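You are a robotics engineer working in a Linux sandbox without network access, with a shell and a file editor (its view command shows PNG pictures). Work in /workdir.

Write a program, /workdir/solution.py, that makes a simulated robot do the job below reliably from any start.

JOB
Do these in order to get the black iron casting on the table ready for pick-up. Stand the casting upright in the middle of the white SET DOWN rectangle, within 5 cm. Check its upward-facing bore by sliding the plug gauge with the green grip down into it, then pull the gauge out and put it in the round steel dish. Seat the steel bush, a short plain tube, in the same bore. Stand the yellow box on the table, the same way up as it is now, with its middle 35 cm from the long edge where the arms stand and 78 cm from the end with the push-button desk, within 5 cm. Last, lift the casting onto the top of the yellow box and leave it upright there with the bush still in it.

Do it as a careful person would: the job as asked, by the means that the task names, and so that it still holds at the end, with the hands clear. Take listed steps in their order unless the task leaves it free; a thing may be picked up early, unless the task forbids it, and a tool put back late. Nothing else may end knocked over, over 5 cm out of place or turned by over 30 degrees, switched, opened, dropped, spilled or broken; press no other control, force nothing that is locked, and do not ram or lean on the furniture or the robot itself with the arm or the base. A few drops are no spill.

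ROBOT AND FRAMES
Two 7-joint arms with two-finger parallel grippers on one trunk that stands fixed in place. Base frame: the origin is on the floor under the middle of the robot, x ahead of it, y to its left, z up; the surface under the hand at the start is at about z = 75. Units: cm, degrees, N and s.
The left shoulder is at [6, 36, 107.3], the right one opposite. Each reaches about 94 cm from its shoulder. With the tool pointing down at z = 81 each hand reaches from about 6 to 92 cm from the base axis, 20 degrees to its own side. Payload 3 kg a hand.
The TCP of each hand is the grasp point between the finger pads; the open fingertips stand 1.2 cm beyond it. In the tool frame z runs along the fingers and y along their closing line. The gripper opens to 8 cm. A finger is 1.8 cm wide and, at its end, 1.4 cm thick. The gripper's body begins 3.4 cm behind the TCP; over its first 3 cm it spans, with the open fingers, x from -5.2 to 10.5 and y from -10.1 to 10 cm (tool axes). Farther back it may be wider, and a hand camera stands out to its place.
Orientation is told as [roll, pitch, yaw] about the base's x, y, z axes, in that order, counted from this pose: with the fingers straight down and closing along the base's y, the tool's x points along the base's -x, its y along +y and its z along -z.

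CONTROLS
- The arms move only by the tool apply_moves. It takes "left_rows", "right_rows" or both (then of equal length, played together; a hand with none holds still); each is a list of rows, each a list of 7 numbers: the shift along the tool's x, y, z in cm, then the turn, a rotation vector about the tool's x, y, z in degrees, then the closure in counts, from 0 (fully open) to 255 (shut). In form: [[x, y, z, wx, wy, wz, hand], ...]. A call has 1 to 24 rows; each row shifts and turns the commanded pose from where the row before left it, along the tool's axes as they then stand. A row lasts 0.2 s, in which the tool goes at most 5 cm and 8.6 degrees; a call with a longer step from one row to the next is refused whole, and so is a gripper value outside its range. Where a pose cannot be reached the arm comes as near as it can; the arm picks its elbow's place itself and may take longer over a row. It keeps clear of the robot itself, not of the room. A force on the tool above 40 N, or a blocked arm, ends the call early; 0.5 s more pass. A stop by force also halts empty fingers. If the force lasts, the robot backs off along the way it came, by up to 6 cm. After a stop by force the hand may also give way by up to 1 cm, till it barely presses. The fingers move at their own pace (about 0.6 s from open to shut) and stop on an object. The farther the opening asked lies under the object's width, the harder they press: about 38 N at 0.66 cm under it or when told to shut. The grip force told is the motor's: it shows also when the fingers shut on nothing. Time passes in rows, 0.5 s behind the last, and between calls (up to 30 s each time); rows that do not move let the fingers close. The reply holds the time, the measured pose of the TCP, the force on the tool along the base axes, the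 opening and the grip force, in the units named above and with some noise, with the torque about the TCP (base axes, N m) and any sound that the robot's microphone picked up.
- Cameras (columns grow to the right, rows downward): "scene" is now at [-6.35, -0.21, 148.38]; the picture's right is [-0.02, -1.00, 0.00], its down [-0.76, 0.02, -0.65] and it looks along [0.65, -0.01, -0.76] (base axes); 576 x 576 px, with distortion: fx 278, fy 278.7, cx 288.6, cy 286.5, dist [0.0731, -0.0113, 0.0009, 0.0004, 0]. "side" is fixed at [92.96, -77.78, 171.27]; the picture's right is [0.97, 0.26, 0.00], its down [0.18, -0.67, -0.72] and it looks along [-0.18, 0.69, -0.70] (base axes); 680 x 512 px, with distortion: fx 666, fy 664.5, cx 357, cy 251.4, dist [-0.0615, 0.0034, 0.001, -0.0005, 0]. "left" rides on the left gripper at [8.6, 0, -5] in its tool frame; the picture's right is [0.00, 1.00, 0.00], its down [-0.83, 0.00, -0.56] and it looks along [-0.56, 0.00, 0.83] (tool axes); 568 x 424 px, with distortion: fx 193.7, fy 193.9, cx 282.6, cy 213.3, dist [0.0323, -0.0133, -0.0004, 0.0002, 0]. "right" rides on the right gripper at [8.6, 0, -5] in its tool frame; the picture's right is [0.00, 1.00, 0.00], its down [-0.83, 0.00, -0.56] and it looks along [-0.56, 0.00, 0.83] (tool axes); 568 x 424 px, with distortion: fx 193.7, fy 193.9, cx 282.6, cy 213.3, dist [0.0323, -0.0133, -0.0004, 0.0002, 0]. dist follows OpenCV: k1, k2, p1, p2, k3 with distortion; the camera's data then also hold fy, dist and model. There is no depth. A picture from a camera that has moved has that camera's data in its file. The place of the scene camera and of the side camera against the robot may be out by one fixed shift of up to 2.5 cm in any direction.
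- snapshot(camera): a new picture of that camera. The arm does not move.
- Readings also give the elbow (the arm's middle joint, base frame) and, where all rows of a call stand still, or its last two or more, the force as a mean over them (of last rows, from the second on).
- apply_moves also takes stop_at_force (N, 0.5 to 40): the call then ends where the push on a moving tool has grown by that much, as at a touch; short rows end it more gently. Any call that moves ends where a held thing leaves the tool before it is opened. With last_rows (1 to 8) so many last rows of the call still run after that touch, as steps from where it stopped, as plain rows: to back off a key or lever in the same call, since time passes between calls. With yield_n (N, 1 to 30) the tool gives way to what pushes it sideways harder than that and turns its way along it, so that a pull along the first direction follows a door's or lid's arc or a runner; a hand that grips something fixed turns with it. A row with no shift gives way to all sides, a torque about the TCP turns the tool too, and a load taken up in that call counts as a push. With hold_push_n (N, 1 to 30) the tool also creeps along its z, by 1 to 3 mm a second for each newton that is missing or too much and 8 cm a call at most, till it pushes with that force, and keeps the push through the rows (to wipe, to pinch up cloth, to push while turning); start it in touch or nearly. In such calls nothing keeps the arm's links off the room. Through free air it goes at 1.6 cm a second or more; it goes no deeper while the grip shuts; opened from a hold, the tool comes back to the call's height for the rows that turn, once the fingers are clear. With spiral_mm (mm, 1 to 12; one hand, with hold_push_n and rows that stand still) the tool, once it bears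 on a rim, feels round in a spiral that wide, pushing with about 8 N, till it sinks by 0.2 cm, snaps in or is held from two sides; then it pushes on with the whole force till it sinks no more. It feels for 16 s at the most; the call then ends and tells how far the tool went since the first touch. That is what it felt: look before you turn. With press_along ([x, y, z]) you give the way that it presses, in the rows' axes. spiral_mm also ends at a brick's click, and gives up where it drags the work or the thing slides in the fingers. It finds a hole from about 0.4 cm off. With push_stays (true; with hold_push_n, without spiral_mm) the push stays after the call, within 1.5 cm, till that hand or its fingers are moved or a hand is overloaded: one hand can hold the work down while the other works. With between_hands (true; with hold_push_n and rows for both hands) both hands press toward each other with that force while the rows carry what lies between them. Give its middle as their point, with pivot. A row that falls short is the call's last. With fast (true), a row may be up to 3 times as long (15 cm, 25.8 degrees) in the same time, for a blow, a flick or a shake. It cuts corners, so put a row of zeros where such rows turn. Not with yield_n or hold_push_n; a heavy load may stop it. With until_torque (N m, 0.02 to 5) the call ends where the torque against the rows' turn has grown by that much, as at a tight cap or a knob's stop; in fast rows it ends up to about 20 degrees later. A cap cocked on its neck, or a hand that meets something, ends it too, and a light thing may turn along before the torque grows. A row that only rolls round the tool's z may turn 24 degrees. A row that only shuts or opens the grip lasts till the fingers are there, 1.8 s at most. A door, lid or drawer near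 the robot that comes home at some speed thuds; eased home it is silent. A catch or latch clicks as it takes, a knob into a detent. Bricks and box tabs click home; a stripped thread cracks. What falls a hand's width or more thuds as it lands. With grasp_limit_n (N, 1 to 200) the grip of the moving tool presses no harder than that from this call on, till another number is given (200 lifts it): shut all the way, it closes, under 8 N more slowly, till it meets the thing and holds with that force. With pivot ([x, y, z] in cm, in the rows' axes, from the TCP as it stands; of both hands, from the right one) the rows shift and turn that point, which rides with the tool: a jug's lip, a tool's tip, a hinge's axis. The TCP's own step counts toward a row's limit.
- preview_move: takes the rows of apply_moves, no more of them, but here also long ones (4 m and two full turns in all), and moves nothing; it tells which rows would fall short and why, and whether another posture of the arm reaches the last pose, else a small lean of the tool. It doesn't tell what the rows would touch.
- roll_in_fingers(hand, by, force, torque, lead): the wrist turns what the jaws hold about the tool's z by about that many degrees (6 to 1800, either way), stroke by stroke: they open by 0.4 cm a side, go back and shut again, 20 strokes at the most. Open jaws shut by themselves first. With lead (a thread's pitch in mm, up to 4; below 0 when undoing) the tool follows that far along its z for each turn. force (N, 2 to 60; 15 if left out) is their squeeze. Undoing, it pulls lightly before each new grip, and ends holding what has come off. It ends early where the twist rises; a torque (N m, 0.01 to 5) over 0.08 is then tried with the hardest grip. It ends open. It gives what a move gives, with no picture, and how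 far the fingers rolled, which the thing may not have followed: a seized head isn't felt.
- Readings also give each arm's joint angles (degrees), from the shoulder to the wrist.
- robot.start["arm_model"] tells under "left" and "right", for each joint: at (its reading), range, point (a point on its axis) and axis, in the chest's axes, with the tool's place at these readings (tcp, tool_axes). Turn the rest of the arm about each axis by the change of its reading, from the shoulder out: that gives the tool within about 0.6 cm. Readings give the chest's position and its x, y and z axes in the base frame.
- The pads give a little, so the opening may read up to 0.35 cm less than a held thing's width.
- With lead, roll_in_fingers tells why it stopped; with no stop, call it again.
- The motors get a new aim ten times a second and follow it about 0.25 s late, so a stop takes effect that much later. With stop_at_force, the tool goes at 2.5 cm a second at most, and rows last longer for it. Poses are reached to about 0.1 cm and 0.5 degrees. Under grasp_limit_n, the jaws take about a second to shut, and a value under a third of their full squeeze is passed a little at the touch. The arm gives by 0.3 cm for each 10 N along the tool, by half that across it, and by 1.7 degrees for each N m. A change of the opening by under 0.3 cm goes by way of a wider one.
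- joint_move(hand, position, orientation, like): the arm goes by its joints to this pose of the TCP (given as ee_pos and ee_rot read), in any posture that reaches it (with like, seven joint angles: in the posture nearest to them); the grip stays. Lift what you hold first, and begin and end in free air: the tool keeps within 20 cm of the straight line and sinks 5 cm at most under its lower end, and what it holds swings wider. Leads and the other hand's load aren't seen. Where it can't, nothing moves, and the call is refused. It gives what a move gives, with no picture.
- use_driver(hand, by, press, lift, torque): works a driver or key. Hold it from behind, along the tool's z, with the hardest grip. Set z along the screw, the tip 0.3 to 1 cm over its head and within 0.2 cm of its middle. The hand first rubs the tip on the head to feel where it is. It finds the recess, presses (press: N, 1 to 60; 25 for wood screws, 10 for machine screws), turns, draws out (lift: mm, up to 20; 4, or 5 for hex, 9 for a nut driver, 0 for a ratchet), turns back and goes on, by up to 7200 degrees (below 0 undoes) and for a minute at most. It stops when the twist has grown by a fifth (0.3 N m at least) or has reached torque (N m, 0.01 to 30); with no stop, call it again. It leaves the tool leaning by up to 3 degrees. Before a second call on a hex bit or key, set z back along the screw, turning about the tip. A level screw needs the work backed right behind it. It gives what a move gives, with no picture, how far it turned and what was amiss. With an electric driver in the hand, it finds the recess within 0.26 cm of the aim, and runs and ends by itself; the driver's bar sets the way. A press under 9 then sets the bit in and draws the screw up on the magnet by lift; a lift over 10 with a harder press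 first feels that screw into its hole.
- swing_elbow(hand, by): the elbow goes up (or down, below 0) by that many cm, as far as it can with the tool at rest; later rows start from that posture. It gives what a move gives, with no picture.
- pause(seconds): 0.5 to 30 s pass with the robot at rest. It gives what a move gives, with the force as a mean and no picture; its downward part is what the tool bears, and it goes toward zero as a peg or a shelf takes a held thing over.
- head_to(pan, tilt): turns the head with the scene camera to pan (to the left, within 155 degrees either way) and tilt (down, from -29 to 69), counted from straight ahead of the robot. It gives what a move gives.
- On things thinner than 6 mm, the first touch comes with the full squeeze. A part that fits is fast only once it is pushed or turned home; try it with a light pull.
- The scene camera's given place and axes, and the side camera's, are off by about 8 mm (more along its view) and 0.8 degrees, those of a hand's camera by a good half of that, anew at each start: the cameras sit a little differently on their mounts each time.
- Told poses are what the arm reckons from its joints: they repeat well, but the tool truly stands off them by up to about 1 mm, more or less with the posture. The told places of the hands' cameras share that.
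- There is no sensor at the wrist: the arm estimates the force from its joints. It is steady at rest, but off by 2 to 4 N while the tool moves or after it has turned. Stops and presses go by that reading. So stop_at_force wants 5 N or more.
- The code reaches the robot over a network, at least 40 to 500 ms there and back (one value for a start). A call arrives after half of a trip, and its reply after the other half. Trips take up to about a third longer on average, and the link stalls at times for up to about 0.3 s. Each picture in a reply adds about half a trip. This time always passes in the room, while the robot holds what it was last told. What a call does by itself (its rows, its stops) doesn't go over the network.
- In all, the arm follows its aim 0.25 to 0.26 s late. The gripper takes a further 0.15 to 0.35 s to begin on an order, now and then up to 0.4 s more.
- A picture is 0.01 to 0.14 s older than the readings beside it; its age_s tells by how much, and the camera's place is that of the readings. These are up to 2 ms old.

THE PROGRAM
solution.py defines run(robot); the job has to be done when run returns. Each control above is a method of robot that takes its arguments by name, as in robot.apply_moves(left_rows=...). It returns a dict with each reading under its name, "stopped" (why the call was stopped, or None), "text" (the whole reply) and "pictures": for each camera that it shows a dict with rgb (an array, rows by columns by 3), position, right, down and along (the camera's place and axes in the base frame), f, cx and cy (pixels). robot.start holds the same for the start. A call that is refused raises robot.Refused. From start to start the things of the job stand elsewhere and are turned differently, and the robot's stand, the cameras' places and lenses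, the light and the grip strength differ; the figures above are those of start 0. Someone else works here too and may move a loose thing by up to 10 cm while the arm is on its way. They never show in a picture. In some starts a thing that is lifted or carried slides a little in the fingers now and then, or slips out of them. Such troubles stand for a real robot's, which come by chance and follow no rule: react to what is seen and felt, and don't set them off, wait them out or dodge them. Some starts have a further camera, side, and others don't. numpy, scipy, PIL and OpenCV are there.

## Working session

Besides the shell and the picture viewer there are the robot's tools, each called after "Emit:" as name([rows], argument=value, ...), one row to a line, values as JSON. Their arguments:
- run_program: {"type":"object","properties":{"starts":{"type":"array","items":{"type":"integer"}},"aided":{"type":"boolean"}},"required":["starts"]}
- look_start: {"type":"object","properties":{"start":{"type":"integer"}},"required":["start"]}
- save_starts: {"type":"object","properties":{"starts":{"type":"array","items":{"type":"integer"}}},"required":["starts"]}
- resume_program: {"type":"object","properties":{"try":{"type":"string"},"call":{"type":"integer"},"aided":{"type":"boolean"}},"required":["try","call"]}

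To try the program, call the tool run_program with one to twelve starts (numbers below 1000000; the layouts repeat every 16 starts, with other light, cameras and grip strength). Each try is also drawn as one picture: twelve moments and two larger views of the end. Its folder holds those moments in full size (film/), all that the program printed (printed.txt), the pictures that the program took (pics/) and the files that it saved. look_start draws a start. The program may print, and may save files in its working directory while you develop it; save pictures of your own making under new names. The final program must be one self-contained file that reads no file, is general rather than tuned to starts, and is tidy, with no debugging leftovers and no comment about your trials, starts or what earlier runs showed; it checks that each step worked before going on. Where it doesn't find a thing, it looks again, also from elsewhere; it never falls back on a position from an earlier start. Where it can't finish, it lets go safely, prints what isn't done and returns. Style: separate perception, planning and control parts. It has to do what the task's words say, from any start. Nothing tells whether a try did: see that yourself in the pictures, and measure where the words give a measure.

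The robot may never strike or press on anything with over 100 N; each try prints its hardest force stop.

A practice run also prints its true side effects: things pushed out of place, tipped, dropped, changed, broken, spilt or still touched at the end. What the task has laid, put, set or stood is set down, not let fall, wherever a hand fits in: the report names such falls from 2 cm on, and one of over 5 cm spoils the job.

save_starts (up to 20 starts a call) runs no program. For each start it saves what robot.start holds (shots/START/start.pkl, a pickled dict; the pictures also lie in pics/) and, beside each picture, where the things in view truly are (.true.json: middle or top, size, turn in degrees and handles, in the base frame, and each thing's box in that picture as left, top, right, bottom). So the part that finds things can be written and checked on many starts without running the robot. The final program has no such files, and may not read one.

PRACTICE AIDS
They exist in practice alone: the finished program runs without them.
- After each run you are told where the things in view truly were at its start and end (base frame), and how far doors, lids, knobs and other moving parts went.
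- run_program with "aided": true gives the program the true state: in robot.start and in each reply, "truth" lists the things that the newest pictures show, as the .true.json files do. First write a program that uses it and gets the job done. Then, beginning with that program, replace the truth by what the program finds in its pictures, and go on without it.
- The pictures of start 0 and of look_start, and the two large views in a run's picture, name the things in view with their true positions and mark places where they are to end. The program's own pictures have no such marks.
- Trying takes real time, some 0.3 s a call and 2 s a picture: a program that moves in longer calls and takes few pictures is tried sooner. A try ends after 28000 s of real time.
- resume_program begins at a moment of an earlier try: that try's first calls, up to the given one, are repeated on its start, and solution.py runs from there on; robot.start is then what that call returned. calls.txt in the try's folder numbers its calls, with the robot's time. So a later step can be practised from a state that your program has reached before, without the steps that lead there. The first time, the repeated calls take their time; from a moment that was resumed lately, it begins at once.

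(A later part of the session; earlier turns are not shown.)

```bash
        rig, hold = self.rig, self.held
        if self.lifted and rig.load(SIDES) > CASTING_WEIGHT / 2:
            grips, *ends = self.lifted
            here = self.places["casting"]
            if ends:
                self.lifted, end = (grips,), min(ends, key=lambda end: apart(end, here))
                self.move_casting(raised(end, max(0, here[2] - end[2])))
            self.lower_casting(here[2] - TABLE + 1.5)
        self.lifted = None
        if hold and rig.holds(hold.side, hold.width):
            rig.shift([hold.side], (0, 0, max(0, TABLE + 6 + hold.height - rig.pose(hold.side)[2])), step=0.9)
            for _, self.places["spot"] in self.planner.free_places(hold.name, self.places[hold.name]):
                if self.planner.bring_peg(hold, "spot"):
                    return self.stand(hold.name, "spot")
        self.leave()

    def do(self):
        setbacks, troubled = 0, False
        while setbacks <= SETBACKS:
            try:
                if troubled:
                    self.free_hands()
                if troubled or not self.places:
                    self.survey()
                troubled = False
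                if self.undone():
                    self.surveyed = False
                    self.undone()[0][0]()
                    if not self.held and self.places["casting"][2] > TABLE + 1:
                        self.survey()
                elif not self.surveyed:
                    self.survey()
                else:
                    self.park(*SIDES)
                    return print("The job is done.")
            except (Setback, self.rig.robot.Refused) as setback:
                print("Setback:", str(setback).split("\n")[0][:120])
                setbacks, troubled = setbacks + 1, True
        print("Not done")


def run(robot):
    Job(robot).do()
EOF
python - <<'EOF'
p='/workdir/src/4_job.py'; s=open(p).read()
s=s.replace('''                    if not self.held and self.places["casting"][2] > TABLE + 1:
                        self.survey()
''','')
open(p,'w').write(s)
p='/workdir/src/2_planning.py'; s=open(p).read()
s=s.replace('''def carry_route(grip''','''def off_wall(pose):
    return [raised(pose, HOVER), drawn_back(raised(pose, HOVER), 8)]


def carry_route(grip''').replace('''    hover, out = (raised(grip_at(place, grip), HOVER) for place in (start, goal))
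''','''    hover = raised(grip_at(start, grip), HOVER)
''').replace("+ [out, drawn_back(out, 8)])","+ off_wall(grip_at(goal, grip)))")
open(p,'w').write(s)
p='/workdir/src/3_control.py'; s=open(p).read()
a=s.index('    def swing'); b=s.index('    def in_reach')
s=s[:a]+'''    def swing(self, side, pose, posture):
        """Goes by the joints to a pose, in a posture. Returns whether the robot found a way."""
        try:
            self.readings = self.robot.joint_move(
                hand=side, position=[float(value) for value in pose[:3]],
                orientation=[0.0, float(-pose[4]), float(wrap(pose[3]))], like=[float(angle) for angle in posture])
        except self.robot.Refused:
            return False
        self.aim[side], self.yaw[side] = (pose[:3], attitude(pose)), pose[3]
        if self.readings["stopped"]:
            self.aim[side] = self.measured(side)
            raise Setback(self.readings["stopped"])
        return True

'''+s[b:]
open(p,'w').write(s)
p='/workdir/src/9_debug.py'; s=open(p).read()
s=s.replace("    _swing(self, side, pose, posture)\n","    if not _swing(self, side, pose, posture):\n        print('  NOSWING', STEP[0], side); return False\n").replace("Rig.swing = swing","    return True\nRig.swing = swing").replace("max() > 8: print('  SWING'","max() > 15: print('  SWING'")
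a=s.index("_wrap(Eyes, 'find')"); b=s.index("_glance = Job.glance")
s=s[:a]+'''_wrap(Eyes, 'find'); _wrap(Planner, 'hold_for'); _wrap(Planner, 'box_slides', lambda s, r: r and (round(float(r[0][0].cost), 1), r[0][1:]))
_wrap(Planner, 'righting', lambda s, r: r and (r[0], r[1].cost, r[1].route[-1], r[2])); _wrap(Job, 'confirmed', lambda s, r: r and (round(float(r.cost), 1), r.route[2:]))
_wrap(Planner, 'casting_carries', lambda s, r: (len(r), r and r[0])); _wrap(Planner, 'places_aside', lambda s, r: r[:2])

'''+s[b:]
a=s.index("    if self.held and self.rig.truth:"); b=s.index("    return r\nJob.glance")
s=s[:a]+'''    if self.held and self.rig.truth:
        for t in self.rig.truth:
            if t['name'].endswith(self.held.name):
                d = np.array(t['centre']) - self.rig.measured(side)[0]; d[2] += self.held.height - PEGS[self.held.name].length / 2
                log('held', t['name'], d, t['tilt'])
                if np.abs(d).max() > 0.3 or t['tilt'] > 1: print('  SLID', t['name'], d, t['tilt'])
'''+s[b:]
s=s.replace("if s and 'as much as was asked' not in s and 'it sank' not in s: print('  STOP t%.0f' % r['clock'], s[:110])","if s and 'as much as was asked' not in s and 'it sank' not in s: print('  STOP t%.0f' % r['clock'], STEP[0])")
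open(p,'w').write(s)
EOF
./build.sh truth && echo ok; python - <<'EOF'
import pickle
S=pickle.load(open('/workdir/runs/022_start10/shots.pkl','rb'))
print([t for t in S[-1]['truth'] if 'bush' in t['name']])
EOF
```

```text
ok
[{'name': 'steel bush', 'centre': [65.7, 0.6, 76.4], 'size': [2.8, 2.8, 5.2], 'yaw': 72.0, 'tilt': 90, 'foot_top_z': [74.5, 78.4]}, {'name': 'bush tray', 'centre': [82.5, 5.4, 76.1], 'size': [19.0, 13.0, 2.2], 'yaw': -180.0, 'tilt': 0, 'foot_top_z': [75.0, 77.2]}]
```

Emit:
run_program(starts=[12,10,14,15], aided=true)

```text
start 12: the program ran to its end; ended at 574 s after 411 calls; force stops 0; side effects: none; picture: runs/023_start12/film.png
truly, at the start (base frame, cm): iron casting middle [43.7, -19.3, 79.9], turned 73.0 degrees; fixture table set-down area top [71.0, 27.0, 75.0], turned -180.0 degrees; plug gauge middle [55.9, 11.2, 80.2], turned -93.0 degrees; bore top [43.1, -22.8, 76.2], turned 73.0 degrees; steel parts dish middle [44.9, 28.4, 77.1], turned -143.0 degrees; steel bush middle [70.9, 8.6, 77.6], turned 75.0 degrees; yellow box middle [83.0, -29.4, 85.8], turned 0.0 degrees; fixture table top [93.0, 13.0, 75.0], turned -180.0 degrees
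truly, at the end (base frame, cm): iron casting middle [71.0, 27.0, 79.9], turned 90.0 degrees; fixture table set-down area top [71.0, 27.0, 75.0], turned -180.0 degrees; plug gauge middle [44.9, 28.4, 81.6], turned -50.0 degrees; bore top [71.4, 23.5, 76.2], turned 90.0 degrees; steel parts dish middle [44.9, 28.4, 77.1], turned -143.0 degrees; steel bush middle [70.9, 8.6, 77.6], turned 75.0 degrees; yellow box middle [83.0, -29.4, 85.8], turned 0.0 degrees; fixture table top [93.0, 13.0, 75.0], turned -180.0 degrees
truly, parts that move: outer green start button slides from 0 (shut) to 4 (open) mm: -0 at the start, -0 to -0 on the way, -0 at the end; blue reset button slides from 0 (shut) to 4 (open) mm: -0 at the start, -0 to -0 on the way, -0 at the end; red emergency stop slides from 0 (shut) to 8 (open) mm: 0 at the start, 0 to 0 on the way, 0 at the end; power switch turns from 0 (shut) to 90 (open) degrees: 90 at the start, 90 to 90 on the way, 90 at the end; pressure knob turns from 0 (shut) to 240 (open) degrees: 150 at the start, 150 to 150 on the way, 150 at the end; inner green start button slides from 0 (shut) to 4 (open) mm: -0 at the start, -0 to -0 on the way, -0 at the end
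  STOP t130 check_bore
Setback: stopped in row 2 (left hand): the held thing left the tool; the commanded pose is now the measured one
Setback: no hand can take the bush where it has to go
Setback: no hand can take the bush where it has to go
Setback: no hand can take the bush where it has to go
Setback: no hand can take the bush where it has to go
Setback: no hand can take the bush where it has to go
Setback: no hand can take the bush where it has to go
Setback: no hand can take the bush where it has to go
Setback: no hand can take the bush where it has to go
Setback: no hand can take the bush where it has to go
Setback: no hand can take the bush where it has to go
Not done

start 10: the program ran to its end; ended at 671 s after 436 calls; force stops 0; side effects: none; picture: runs/023_start10/film.png
truly, at the start (base frame, cm): iron casting middle [46.0, -18.0, 79.9], turned 29.0 degrees; fixture table set-down area top [61.0, 22.0, 75.0], turned -180.0 degrees; plug gauge middle [50.7, 7.9, 80.2], turned 46.0 degrees; bore top [43.1, -20.1, 76.2], turned 29.0 degrees; steel parts dish middle [40.1, 26.6, 77.1], turned 42.0 degrees; steel bush middle [61.0, -9.2, 77.6], turned 58.0 degrees; yellow box middle [69.4, -35.1, 85.8], turned 88.0 degrees; fixture table top [83.0, 8.0, 75.0], turned -180.0 degrees
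truly, at the end (base frame, cm): iron casting middle [61.0, 22.0, 79.9], turned 90.0 degrees; fixture table set-down area top [61.0, 22.0, 75.0], turned -180.0 degrees; plug gauge middle [40.1, 26.6, 81.6], turned 107.0 degrees; bore top [61.4, 18.5, 76.2], turned 90.0 degrees; steel parts dish middle [40.1, 26.6, 77.1], turned 42.0 degrees; steel bush middle [61.0, -9.2, 77.6], turned 58.0 degrees; yellow box middle [75.3, -35.0, 85.8], turned 88.0 degrees; fixture table top [83.0, 8.0, 75.0], turned -180.0 degrees; outer green start button middle [57.5, 53.7, 81.8], slid to -0.0 (shut 0.0, open 0.4); blue reset button middle [63.5, 53.7, 81.8], slid to -0.0 (shut 0.0, open 0.4)
truly, parts that move: outer green start button slides from 0 (shut) to 4 (open) mm: -0 at the start, -0 to -0 on the way, -0 at the end; blue reset button slides from 0 (shut) to 4 (open) mm: -0 at the start, -0 to -0 on the way, -0 at the end; red emergency stop slides from 0 (shut) to 8 (open) mm: 0 at the start, 0 to 0 on the way, 0 at the end; marking punch slides from 0 (shut) to 52 (open) mm: 0 at the start, 0 to 0 on the way, 0 at the end; power switch turns from 0 (shut) to 90 (open) degrees: 90 at the start, 90 to 90 on the way, 90 at the end; pressure knob turns from 0 (shut) to 240 (open) degrees: 150 at the start, 150 to 150 on the way, 150 at the end; inner green start button slides from 0 (shut) to 4 (open) mm: -0 at the start, -0 to -0 on the way, -0 at the end
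  aside box [ 69.4 -35.1  75.   88. ] [array([ 75.4, -35.1,  75. ,  88. ])]
Setback: no hand can take the bush where it has to go
Setback: no hand can take the bush where it has to go
Setback: no hand can take the bush where it has to go
Setback: no hand can take the bush where it has to go
Setback: no hand can take the bush where it has to go
Setback: no hand can take the bush where it has to go
Setback: no hand can take the bush where it has to go
Setback: no hand can take the bush where it has to go
Setback: no hand can take the bush where it has to go
Setback: no hand can take the bush where it has to go
Setback: no hand can take the bush where it has to go
Not done

start 14: the program ran to its end; ended at 582 s after 404 calls; force stops 0; side effects: none; picture: runs/023_start14/film.png
truly, at the start (base frame, cm): iron casting middle [39.1, -4.5, 79.9], turned 96.0 degrees; fixture table set-down area top [61.0, 17.0, 75.0], turned -180.0 degrees; plug gauge middle [46.4, 21.3, 80.2], turned -131.0 degrees; bore top [39.9, -7.9, 76.2], turned 96.0 degrees; steel parts dish middle [35.2, 41.1, 77.1], turned -135.0 degrees; steel bush middle [68.7, -2.3, 77.6], turned -22.0 degrees; yellow box middle [81.7, -30.1, 85.8], turned -91.0 degrees; fixture table top [83.0, 3.0, 75.0], turned -180.0 degrees
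truly, at the end (base frame, cm): iron casting middle [60.9, 16.9, 79.9], turned 91.0 degrees; fixture table set-down area top [61.0, 17.0, 75.0], turned -180.0 degrees; plug gauge middle [35.2, 41.0, 81.6], turned -56.0 degrees; bore top [61.3, 13.4, 76.2], turned 91.0 degrees; steel parts dish middle [35.2, 41.1, 77.1], turned -135.0 degrees; steel bush middle [68.7, -2.3, 77.6], turned -22.0 degrees; yellow box middle [81.7, -30.1, 85.8], turned -91.0 degrees; fixture table top [83.0, 3.0, 75.0], turned -180.0 degrees; outer green start button middle [57.5, 48.7, 81.8], slid to -0.0 (shut 0.0, open 0.4); blue reset button middle [63.5, 48.7, 81.8], slid to -0.0 (shut 0.0, open 0.4); red emergency stop middle [70.5, 48.7, 83.6], slid to 0.0 (shut 0.0, open 0.8)
truly, parts that move: outer green start button slides from 0 (shut) to 4 (open) mm: -0 at the start, -0 to -0 on the way, -0 at the end; blue reset button slides from 0 (shut) to 4 (open) mm: -0 at the start, -0 to -0 on the way, -0 at the end; red emergency stop slides from 0 (shut) to 8 (open) mm: 0 at the start, 0 to 0 on the way, 0 at the end; power switch turns from 0 (shut) to 90 (open) degrees: 90 at the start, 90 to 90 on the way, 90 at the end
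Setback: no hand can take the bush where it has to go
Setback: no hand can take the bush where it has to go
Setback: no hand can take the bush where it has to go
Setback: no hand can take the bush where it has to go
Setback: no hand can take the bush where it has to go
Setback: no hand can take the bush where it has to go
Setback: no hand can take the bush where it has to go
Setback: no hand can take the bush where it has to go
Setback: no hand can take the bush where it has to go
Setback: no hand can take the bush where it has to go
Setback: no hand can take the bush where it has to go
Not done

start 15: the program ran to its end; ended at 666 s after 404 calls; force stops 0; side effects: none; picture: runs/023_start15/film.png
truly, at the start (base frame, cm): iron casting middle [36.1, 0.6, 79.9], turned 82.0 degrees; fixture table set-down area top [61.0, 22.0, 75.0], turned 180.0 degrees; plug gauge middle [38.6, 19.6, 80.2], turned 150.0 degrees; bore top [36.0, -2.9, 76.2], turned 82.0 degrees; steel parts dish middle [37.0, 34.2, 77.1], turned 121.0 degrees; steel bush middle [53.8, -10.3, 77.6], turned -44.0 degrees; yellow box middle [82.9, -31.1, 85.8], turned 179.0 degrees; fixture table top [83.0, 8.0, 75.0], turned 180.0 degrees
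truly, at the end (base frame, cm): iron casting middle [61.0, 22.0, 79.9], turned 60.0 degrees; fixture table set-down area top [61.0, 22.0, 75.0], turned 180.0 degrees; plug gauge middle [37.0, 34.1, 81.6], turned -165.0 degrees; bore top [59.6, 18.8, 76.2], turned 60.0 degrees; steel parts dish middle [37.0, 34.2, 77.1], turned 121.0 degrees; steel bush middle [53.8, -10.3, 77.6], turned -44.0 degrees; yellow box middle [82.9, -31.1, 85.8], turned 179.0 degrees; fixture table top [83.0, 8.0, 75.0], turned 180.0 degrees; outer green start button middle [57.5, 53.7, 81.8], slid to -0.0 (shut 0.0, open 0.4); blue reset button middle [63.5, 53.7, 81.8], slid to -0.0 (shut 0.0, open 0.4)
truly, parts that move: outer green start button slides from 0 (shut) to 4 (open) mm: -0 at the start, -0 to -0 on the way, -0 at the end; blue reset button slides from 0 (shut) to 4 (open) mm: -0 at the start, -0 to -0 on the way, -0 at the end; red emergency stop slides from 0 (shut) to 8 (open) mm: 0 at the start, 0 to 0 on the way, 0 at the end; power switch turns from 0 (shut) to 90 (open) degrees: 90 at the start, 90 to 90 on the way, 90 at the end
Setback: no hand can take the bush where it has to go
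Setback: no hand can take the bush where it has to go
Setback: no hand can take the bush where it has to go
Setback: no hand can take the bush where it has to go
Setback: no hand can take the bush where it has to go
Setback: no hand can take the bush where it has to go
Setback: no hand can take the bush where it has to go
Setback: no hand can take the bush where it has to go
Setback: no hand can take the bush where it has to go
Setback: no hand can take the bush where it has to go
Setback: no hand can take the bush where it has to go
Not done
```

```bash
cd /workdir && wc -l src/* && cat build.sh && cat src/0_shapes.py && cat src/1_truth.py
```

```text
  130 src/0_shapes.py
   45 src/1_truth.py
  567 src/2_planning.py
  169 src/3_control.py
  451 src/4_job.py
   89 src/9_debug.py
 1451 total
#!/bin/bash
cd /workdir/src
P=1_perception.py; [ "$1" = truth ] && P=1_truth.py
if [ "$1" = final ]; then cat 0_shapes.py $P 2_planning.py 3_control.py 4_job.py > ../solution.py
else cat 0_shapes.py $P 2_planning.py 3_control.py 4_job.py 9_debug.py > ../solution.py; fi
python -m py_compile ../solution.py
"""Get the iron casting ready for pick-up.

The casting is heavier than one hand's payload, so both hands carry it, each by one of its long walls.
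One hand takes the plug gauge and the bush by their tops and feels them into the bore. The yellow box
is pinched at a free edge and drawn to its place.

Lengths are in cm, angles in degrees, forces in N, all in the base frame unless said otherwise.
A *place* is [x, y, z, yaw] of a thing's foot. A *pose* is [x, y, z, yaw, tilt] of a TCP: the fingers
point down, lean by tilt toward the heading yaw, and close along the level line across that heading.
"""
import itertools
from dataclasses import dataclass

import cv2
import numpy as np
from scipy import ndimage, optimize
from scipy.spatial.transform import Rotation

# ======================================================================================================
# Shapes of the things, each in its own frame
# ======================================================================================================

SIDES = ("left", "right")
TABLE = 75.0
BOX_FROM_EDGE, BOX_FROM_END = 35.0, 78.0
TOLERANCE = 5.0

# Casting: the origin lies under the bore, x points to its closed end and y to its tall wall.
CASTING_MIDDLE = (3.5, 0.35, 0.0)
CASTING_WEIGHT = 31.0
BORE_TOP, BORE_BOTTOM = 4.92, 1.2
TALL_WALL_GRIP, LOW_WALL_GRIP = (-0.3, 4.5, 8.4), (5.0, -3.5, 4.2)

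# Box: the origin lies under its middle and its open side faces -x.
BOX_TOP = 21.6
BOX_TOP_MIDDLE = (0.8, 0.0, BOX_TOP)

DISH_RIM, DISH_FLOOR = 4.2, 1.4

# How high a peg's foot stands in each of its homes, and how high it comes in. A spot is a free place on the table.
SEATS = {"casting": BORE_BOTTOM, "dish": DISH_FLOOR, "spot": 0.0}
ENTRIES = {"casting": BORE_TOP + 2.6, "dish": DISH_RIM + 2.0, "spot": 3.0}


@dataclass(frozen=True)
class Peg:
    """An upright cylinder that goes into the bore."""
    length: float
    width: float
    pinch: float  # how much of its upper end the fingers take
    waist: float  # how far from its foot they take it when it lies
    waist_width: float


PEGS = {"gauge": Peg(10.4, 3.2, 2.2, 5.8, 1.8), "bush": Peg(5.2, 2.8, 2.7, 3.9, 2.8)}

# Solids are upright prisms: x from, x to, y from, y to, top, and a radius added round them.
SOLIDS = {
    "casting": [(-4.0, 11.0, -4.65, 5.35, 1.2, 0), (0, 0, 0, 0, BORE_TOP, 2.2), (-3.5, 7.5, -4.4, -2.6, 4.95, 0),
                (7.0, 10.8, -3.5, 5.2, 4.4, 0), (-2.2, 1.8, 3.7, 5.3, 9.9, 0), (1.8, 2.8, 3.7, 5.3, 9.2, 0),
                (2.8, 3.8, 3.7, 5.3, 8.2, 0), (3.8, 5.0, 3.7, 5.3, 7.3, 0), (5.0, 8.3, 3.7, 5.3, 6.2, 0),
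                (-4.0, -2.9, 1.3, 4.9, 6.45, 0), (-4.0, -1.2, 0.5, 3.7, 5.7, 0)],
    "gauge": [(0, 0, 0, 0, 10.4, 1.6)],
    "bush": [(0, 0, 0, 0, 5.2, 1.4)],
    "lying gauge": [(-4.2, 4.2, 0, 0, 3.2, 1.6)],
    "lying bush": [(-1.8, 1.8, 0, 0, 2.8, 1.4)],
    "dish": [(0, 0, 0, 0, DISH_RIM, 7.5)],
    "spot": [],
    "pole": [(0, 0, 0, 0, 160, 4.5)],
    "box": [(-6.4, 7.8, -12.5, 12.5, BOX_TOP, 0), (-7.8, -6.4, -12.5, -12.2, BOX_TOP, 0),
            (-7.8, -6.4, 12.2, 12.5, BOX_TOP, 0)],
    # The furniture of the cell, from the middle of the rectangle: table, push-button desk, small parts,
    # the fences at both ends, the machine's low fixture and its tall parts.
    "area": [(-200, 200, -200, 200, 0, 0), (-8, 30, 26, 45, 10.5, 0), (13, 60, -17, 45, 3.3, 0), (19, 32, -36, -17, 3.3, 0),
             (-46, 200, 41, 200, 200, 0), (-46, 200, -200, -100, 200, 0), (19, 200, -200, -67, 14, 0),
             (35, 200, -200, -67, 200, 0), (48, 200, -200, 200, 200, 0)],
}


def lying(place):
    """A lying peg's place is under its middle, heads toward its foot and has its tilt as a fifth number."""
    return len(place) > 4


def to_base(place, points):
    """Points given in the frame of a place (or of many places), in the base frame."""
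    place, points = np.asarray(place, float), np.asarray(points, float)
    c, s = np.cos(np.radians(place[..., 3])), np.sin(np.radians(place[..., 3]))
    x, y, z = points[..., 0], points[..., 1], points[..., 2]
    return np.stack(np.broadcast_arrays(c * x - s * y, s * x + c * y, z), -1) + place[..., :3]


def to_local(place, points):
    return to_base([0, 0, 0, -place[3]], np.asarray(points, float) - place[:3])


def attitude(poses):
    """The tool's axes, as columns, at one or many poses."""
    yaw, tilt = np.radians(poses[..., 3]), np.radians(poses[..., 4])
    c, s, ct, st = np.cos(yaw), np.sin(yaw), np.cos(tilt), np.sin(tilt)
    return np.stack([np.stack([-ct * c, -ct * s, -st], -1), np.stack([-s, c, 0 * c], -1),
                     np.stack([st * c, st * s, -ct], -1)], -1)


def shifted(pose, by):
    out = np.array(pose, float)
    out[:3] += by
    return out


def raised(pose, height):
    return shifted(pose, (0, 0, height))


def drawn_back(pose, distance):
    return shifted(pose, -distance * attitude(pose)[:, 2])


def wrap(angle, about=0.0):
    return (angle - about + 180) % 360 - 180 + about


def apart(a, b):
    """The level distance between two points, places or poses."""
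    return float(np.hypot(a[0] - b[0], a[1] - b[1]))


class Setback(Exception):
    """A step did not go as planned and has to be taken up again."""


TRUE = {"casting": "iron casting", "gauge": "plug gauge", "bush": "steel bush", "dish": "steel parts dish", "box": "yellow box"}


class Eyes:
    def __init__(self, rig):
        self.rig = rig

    def take(self, camera):
        self.rig.picture(camera)
        return self.rig.truth

    def rough_area(self):
        t = {t["name"]: t for t in self.rig.robot.start["truth"]}["fixture table set-down area"]["top"]
        return np.array([*t, 0.0])

    def calibrate(self, side, views, area):
        return area

    def box_goal(self, views, area):
        return area[:2] + (-1, -37)

    def find(self, name, views, places, near=None):
        T = {t["name"]: t for v in views for t in v}
        t = T.get(TRUE[name])
        if t and name in PEGS and t["tilt"] > 85 and t["centre"][2] < TABLE + 1.8:
            print("  LYING", t)
            return np.array([*t["centre"][:2], TABLE, lying_heading(t), 90])
        if t is None or t["tilt"] > 5:
            if t: print("  TILTED", name, t["centre"], t["tilt"])
            return None
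        p = np.array([*t["centre"][:2], t["foot_top_z"][0], t["yaw"]])
        levels = TABLE + np.array([0, BOX_TOP] + ([BORE_BOTTOM, DISH_FLOOR, BOX_TOP + BORE_BOTTOM] if name in PEGS else []))
        level = levels[np.abs(levels - p[2]).argmin()]
        if abs(p[2] - level) < 0.6:
            p[2] = level
        if name == "casting":
            p = casting_about(p[:3], p[3])
            if "bore" in T:
                p[:2] = T["bore"]["top"][:2]
        return p


def lying_heading(t):
    return t["yaw"]
```

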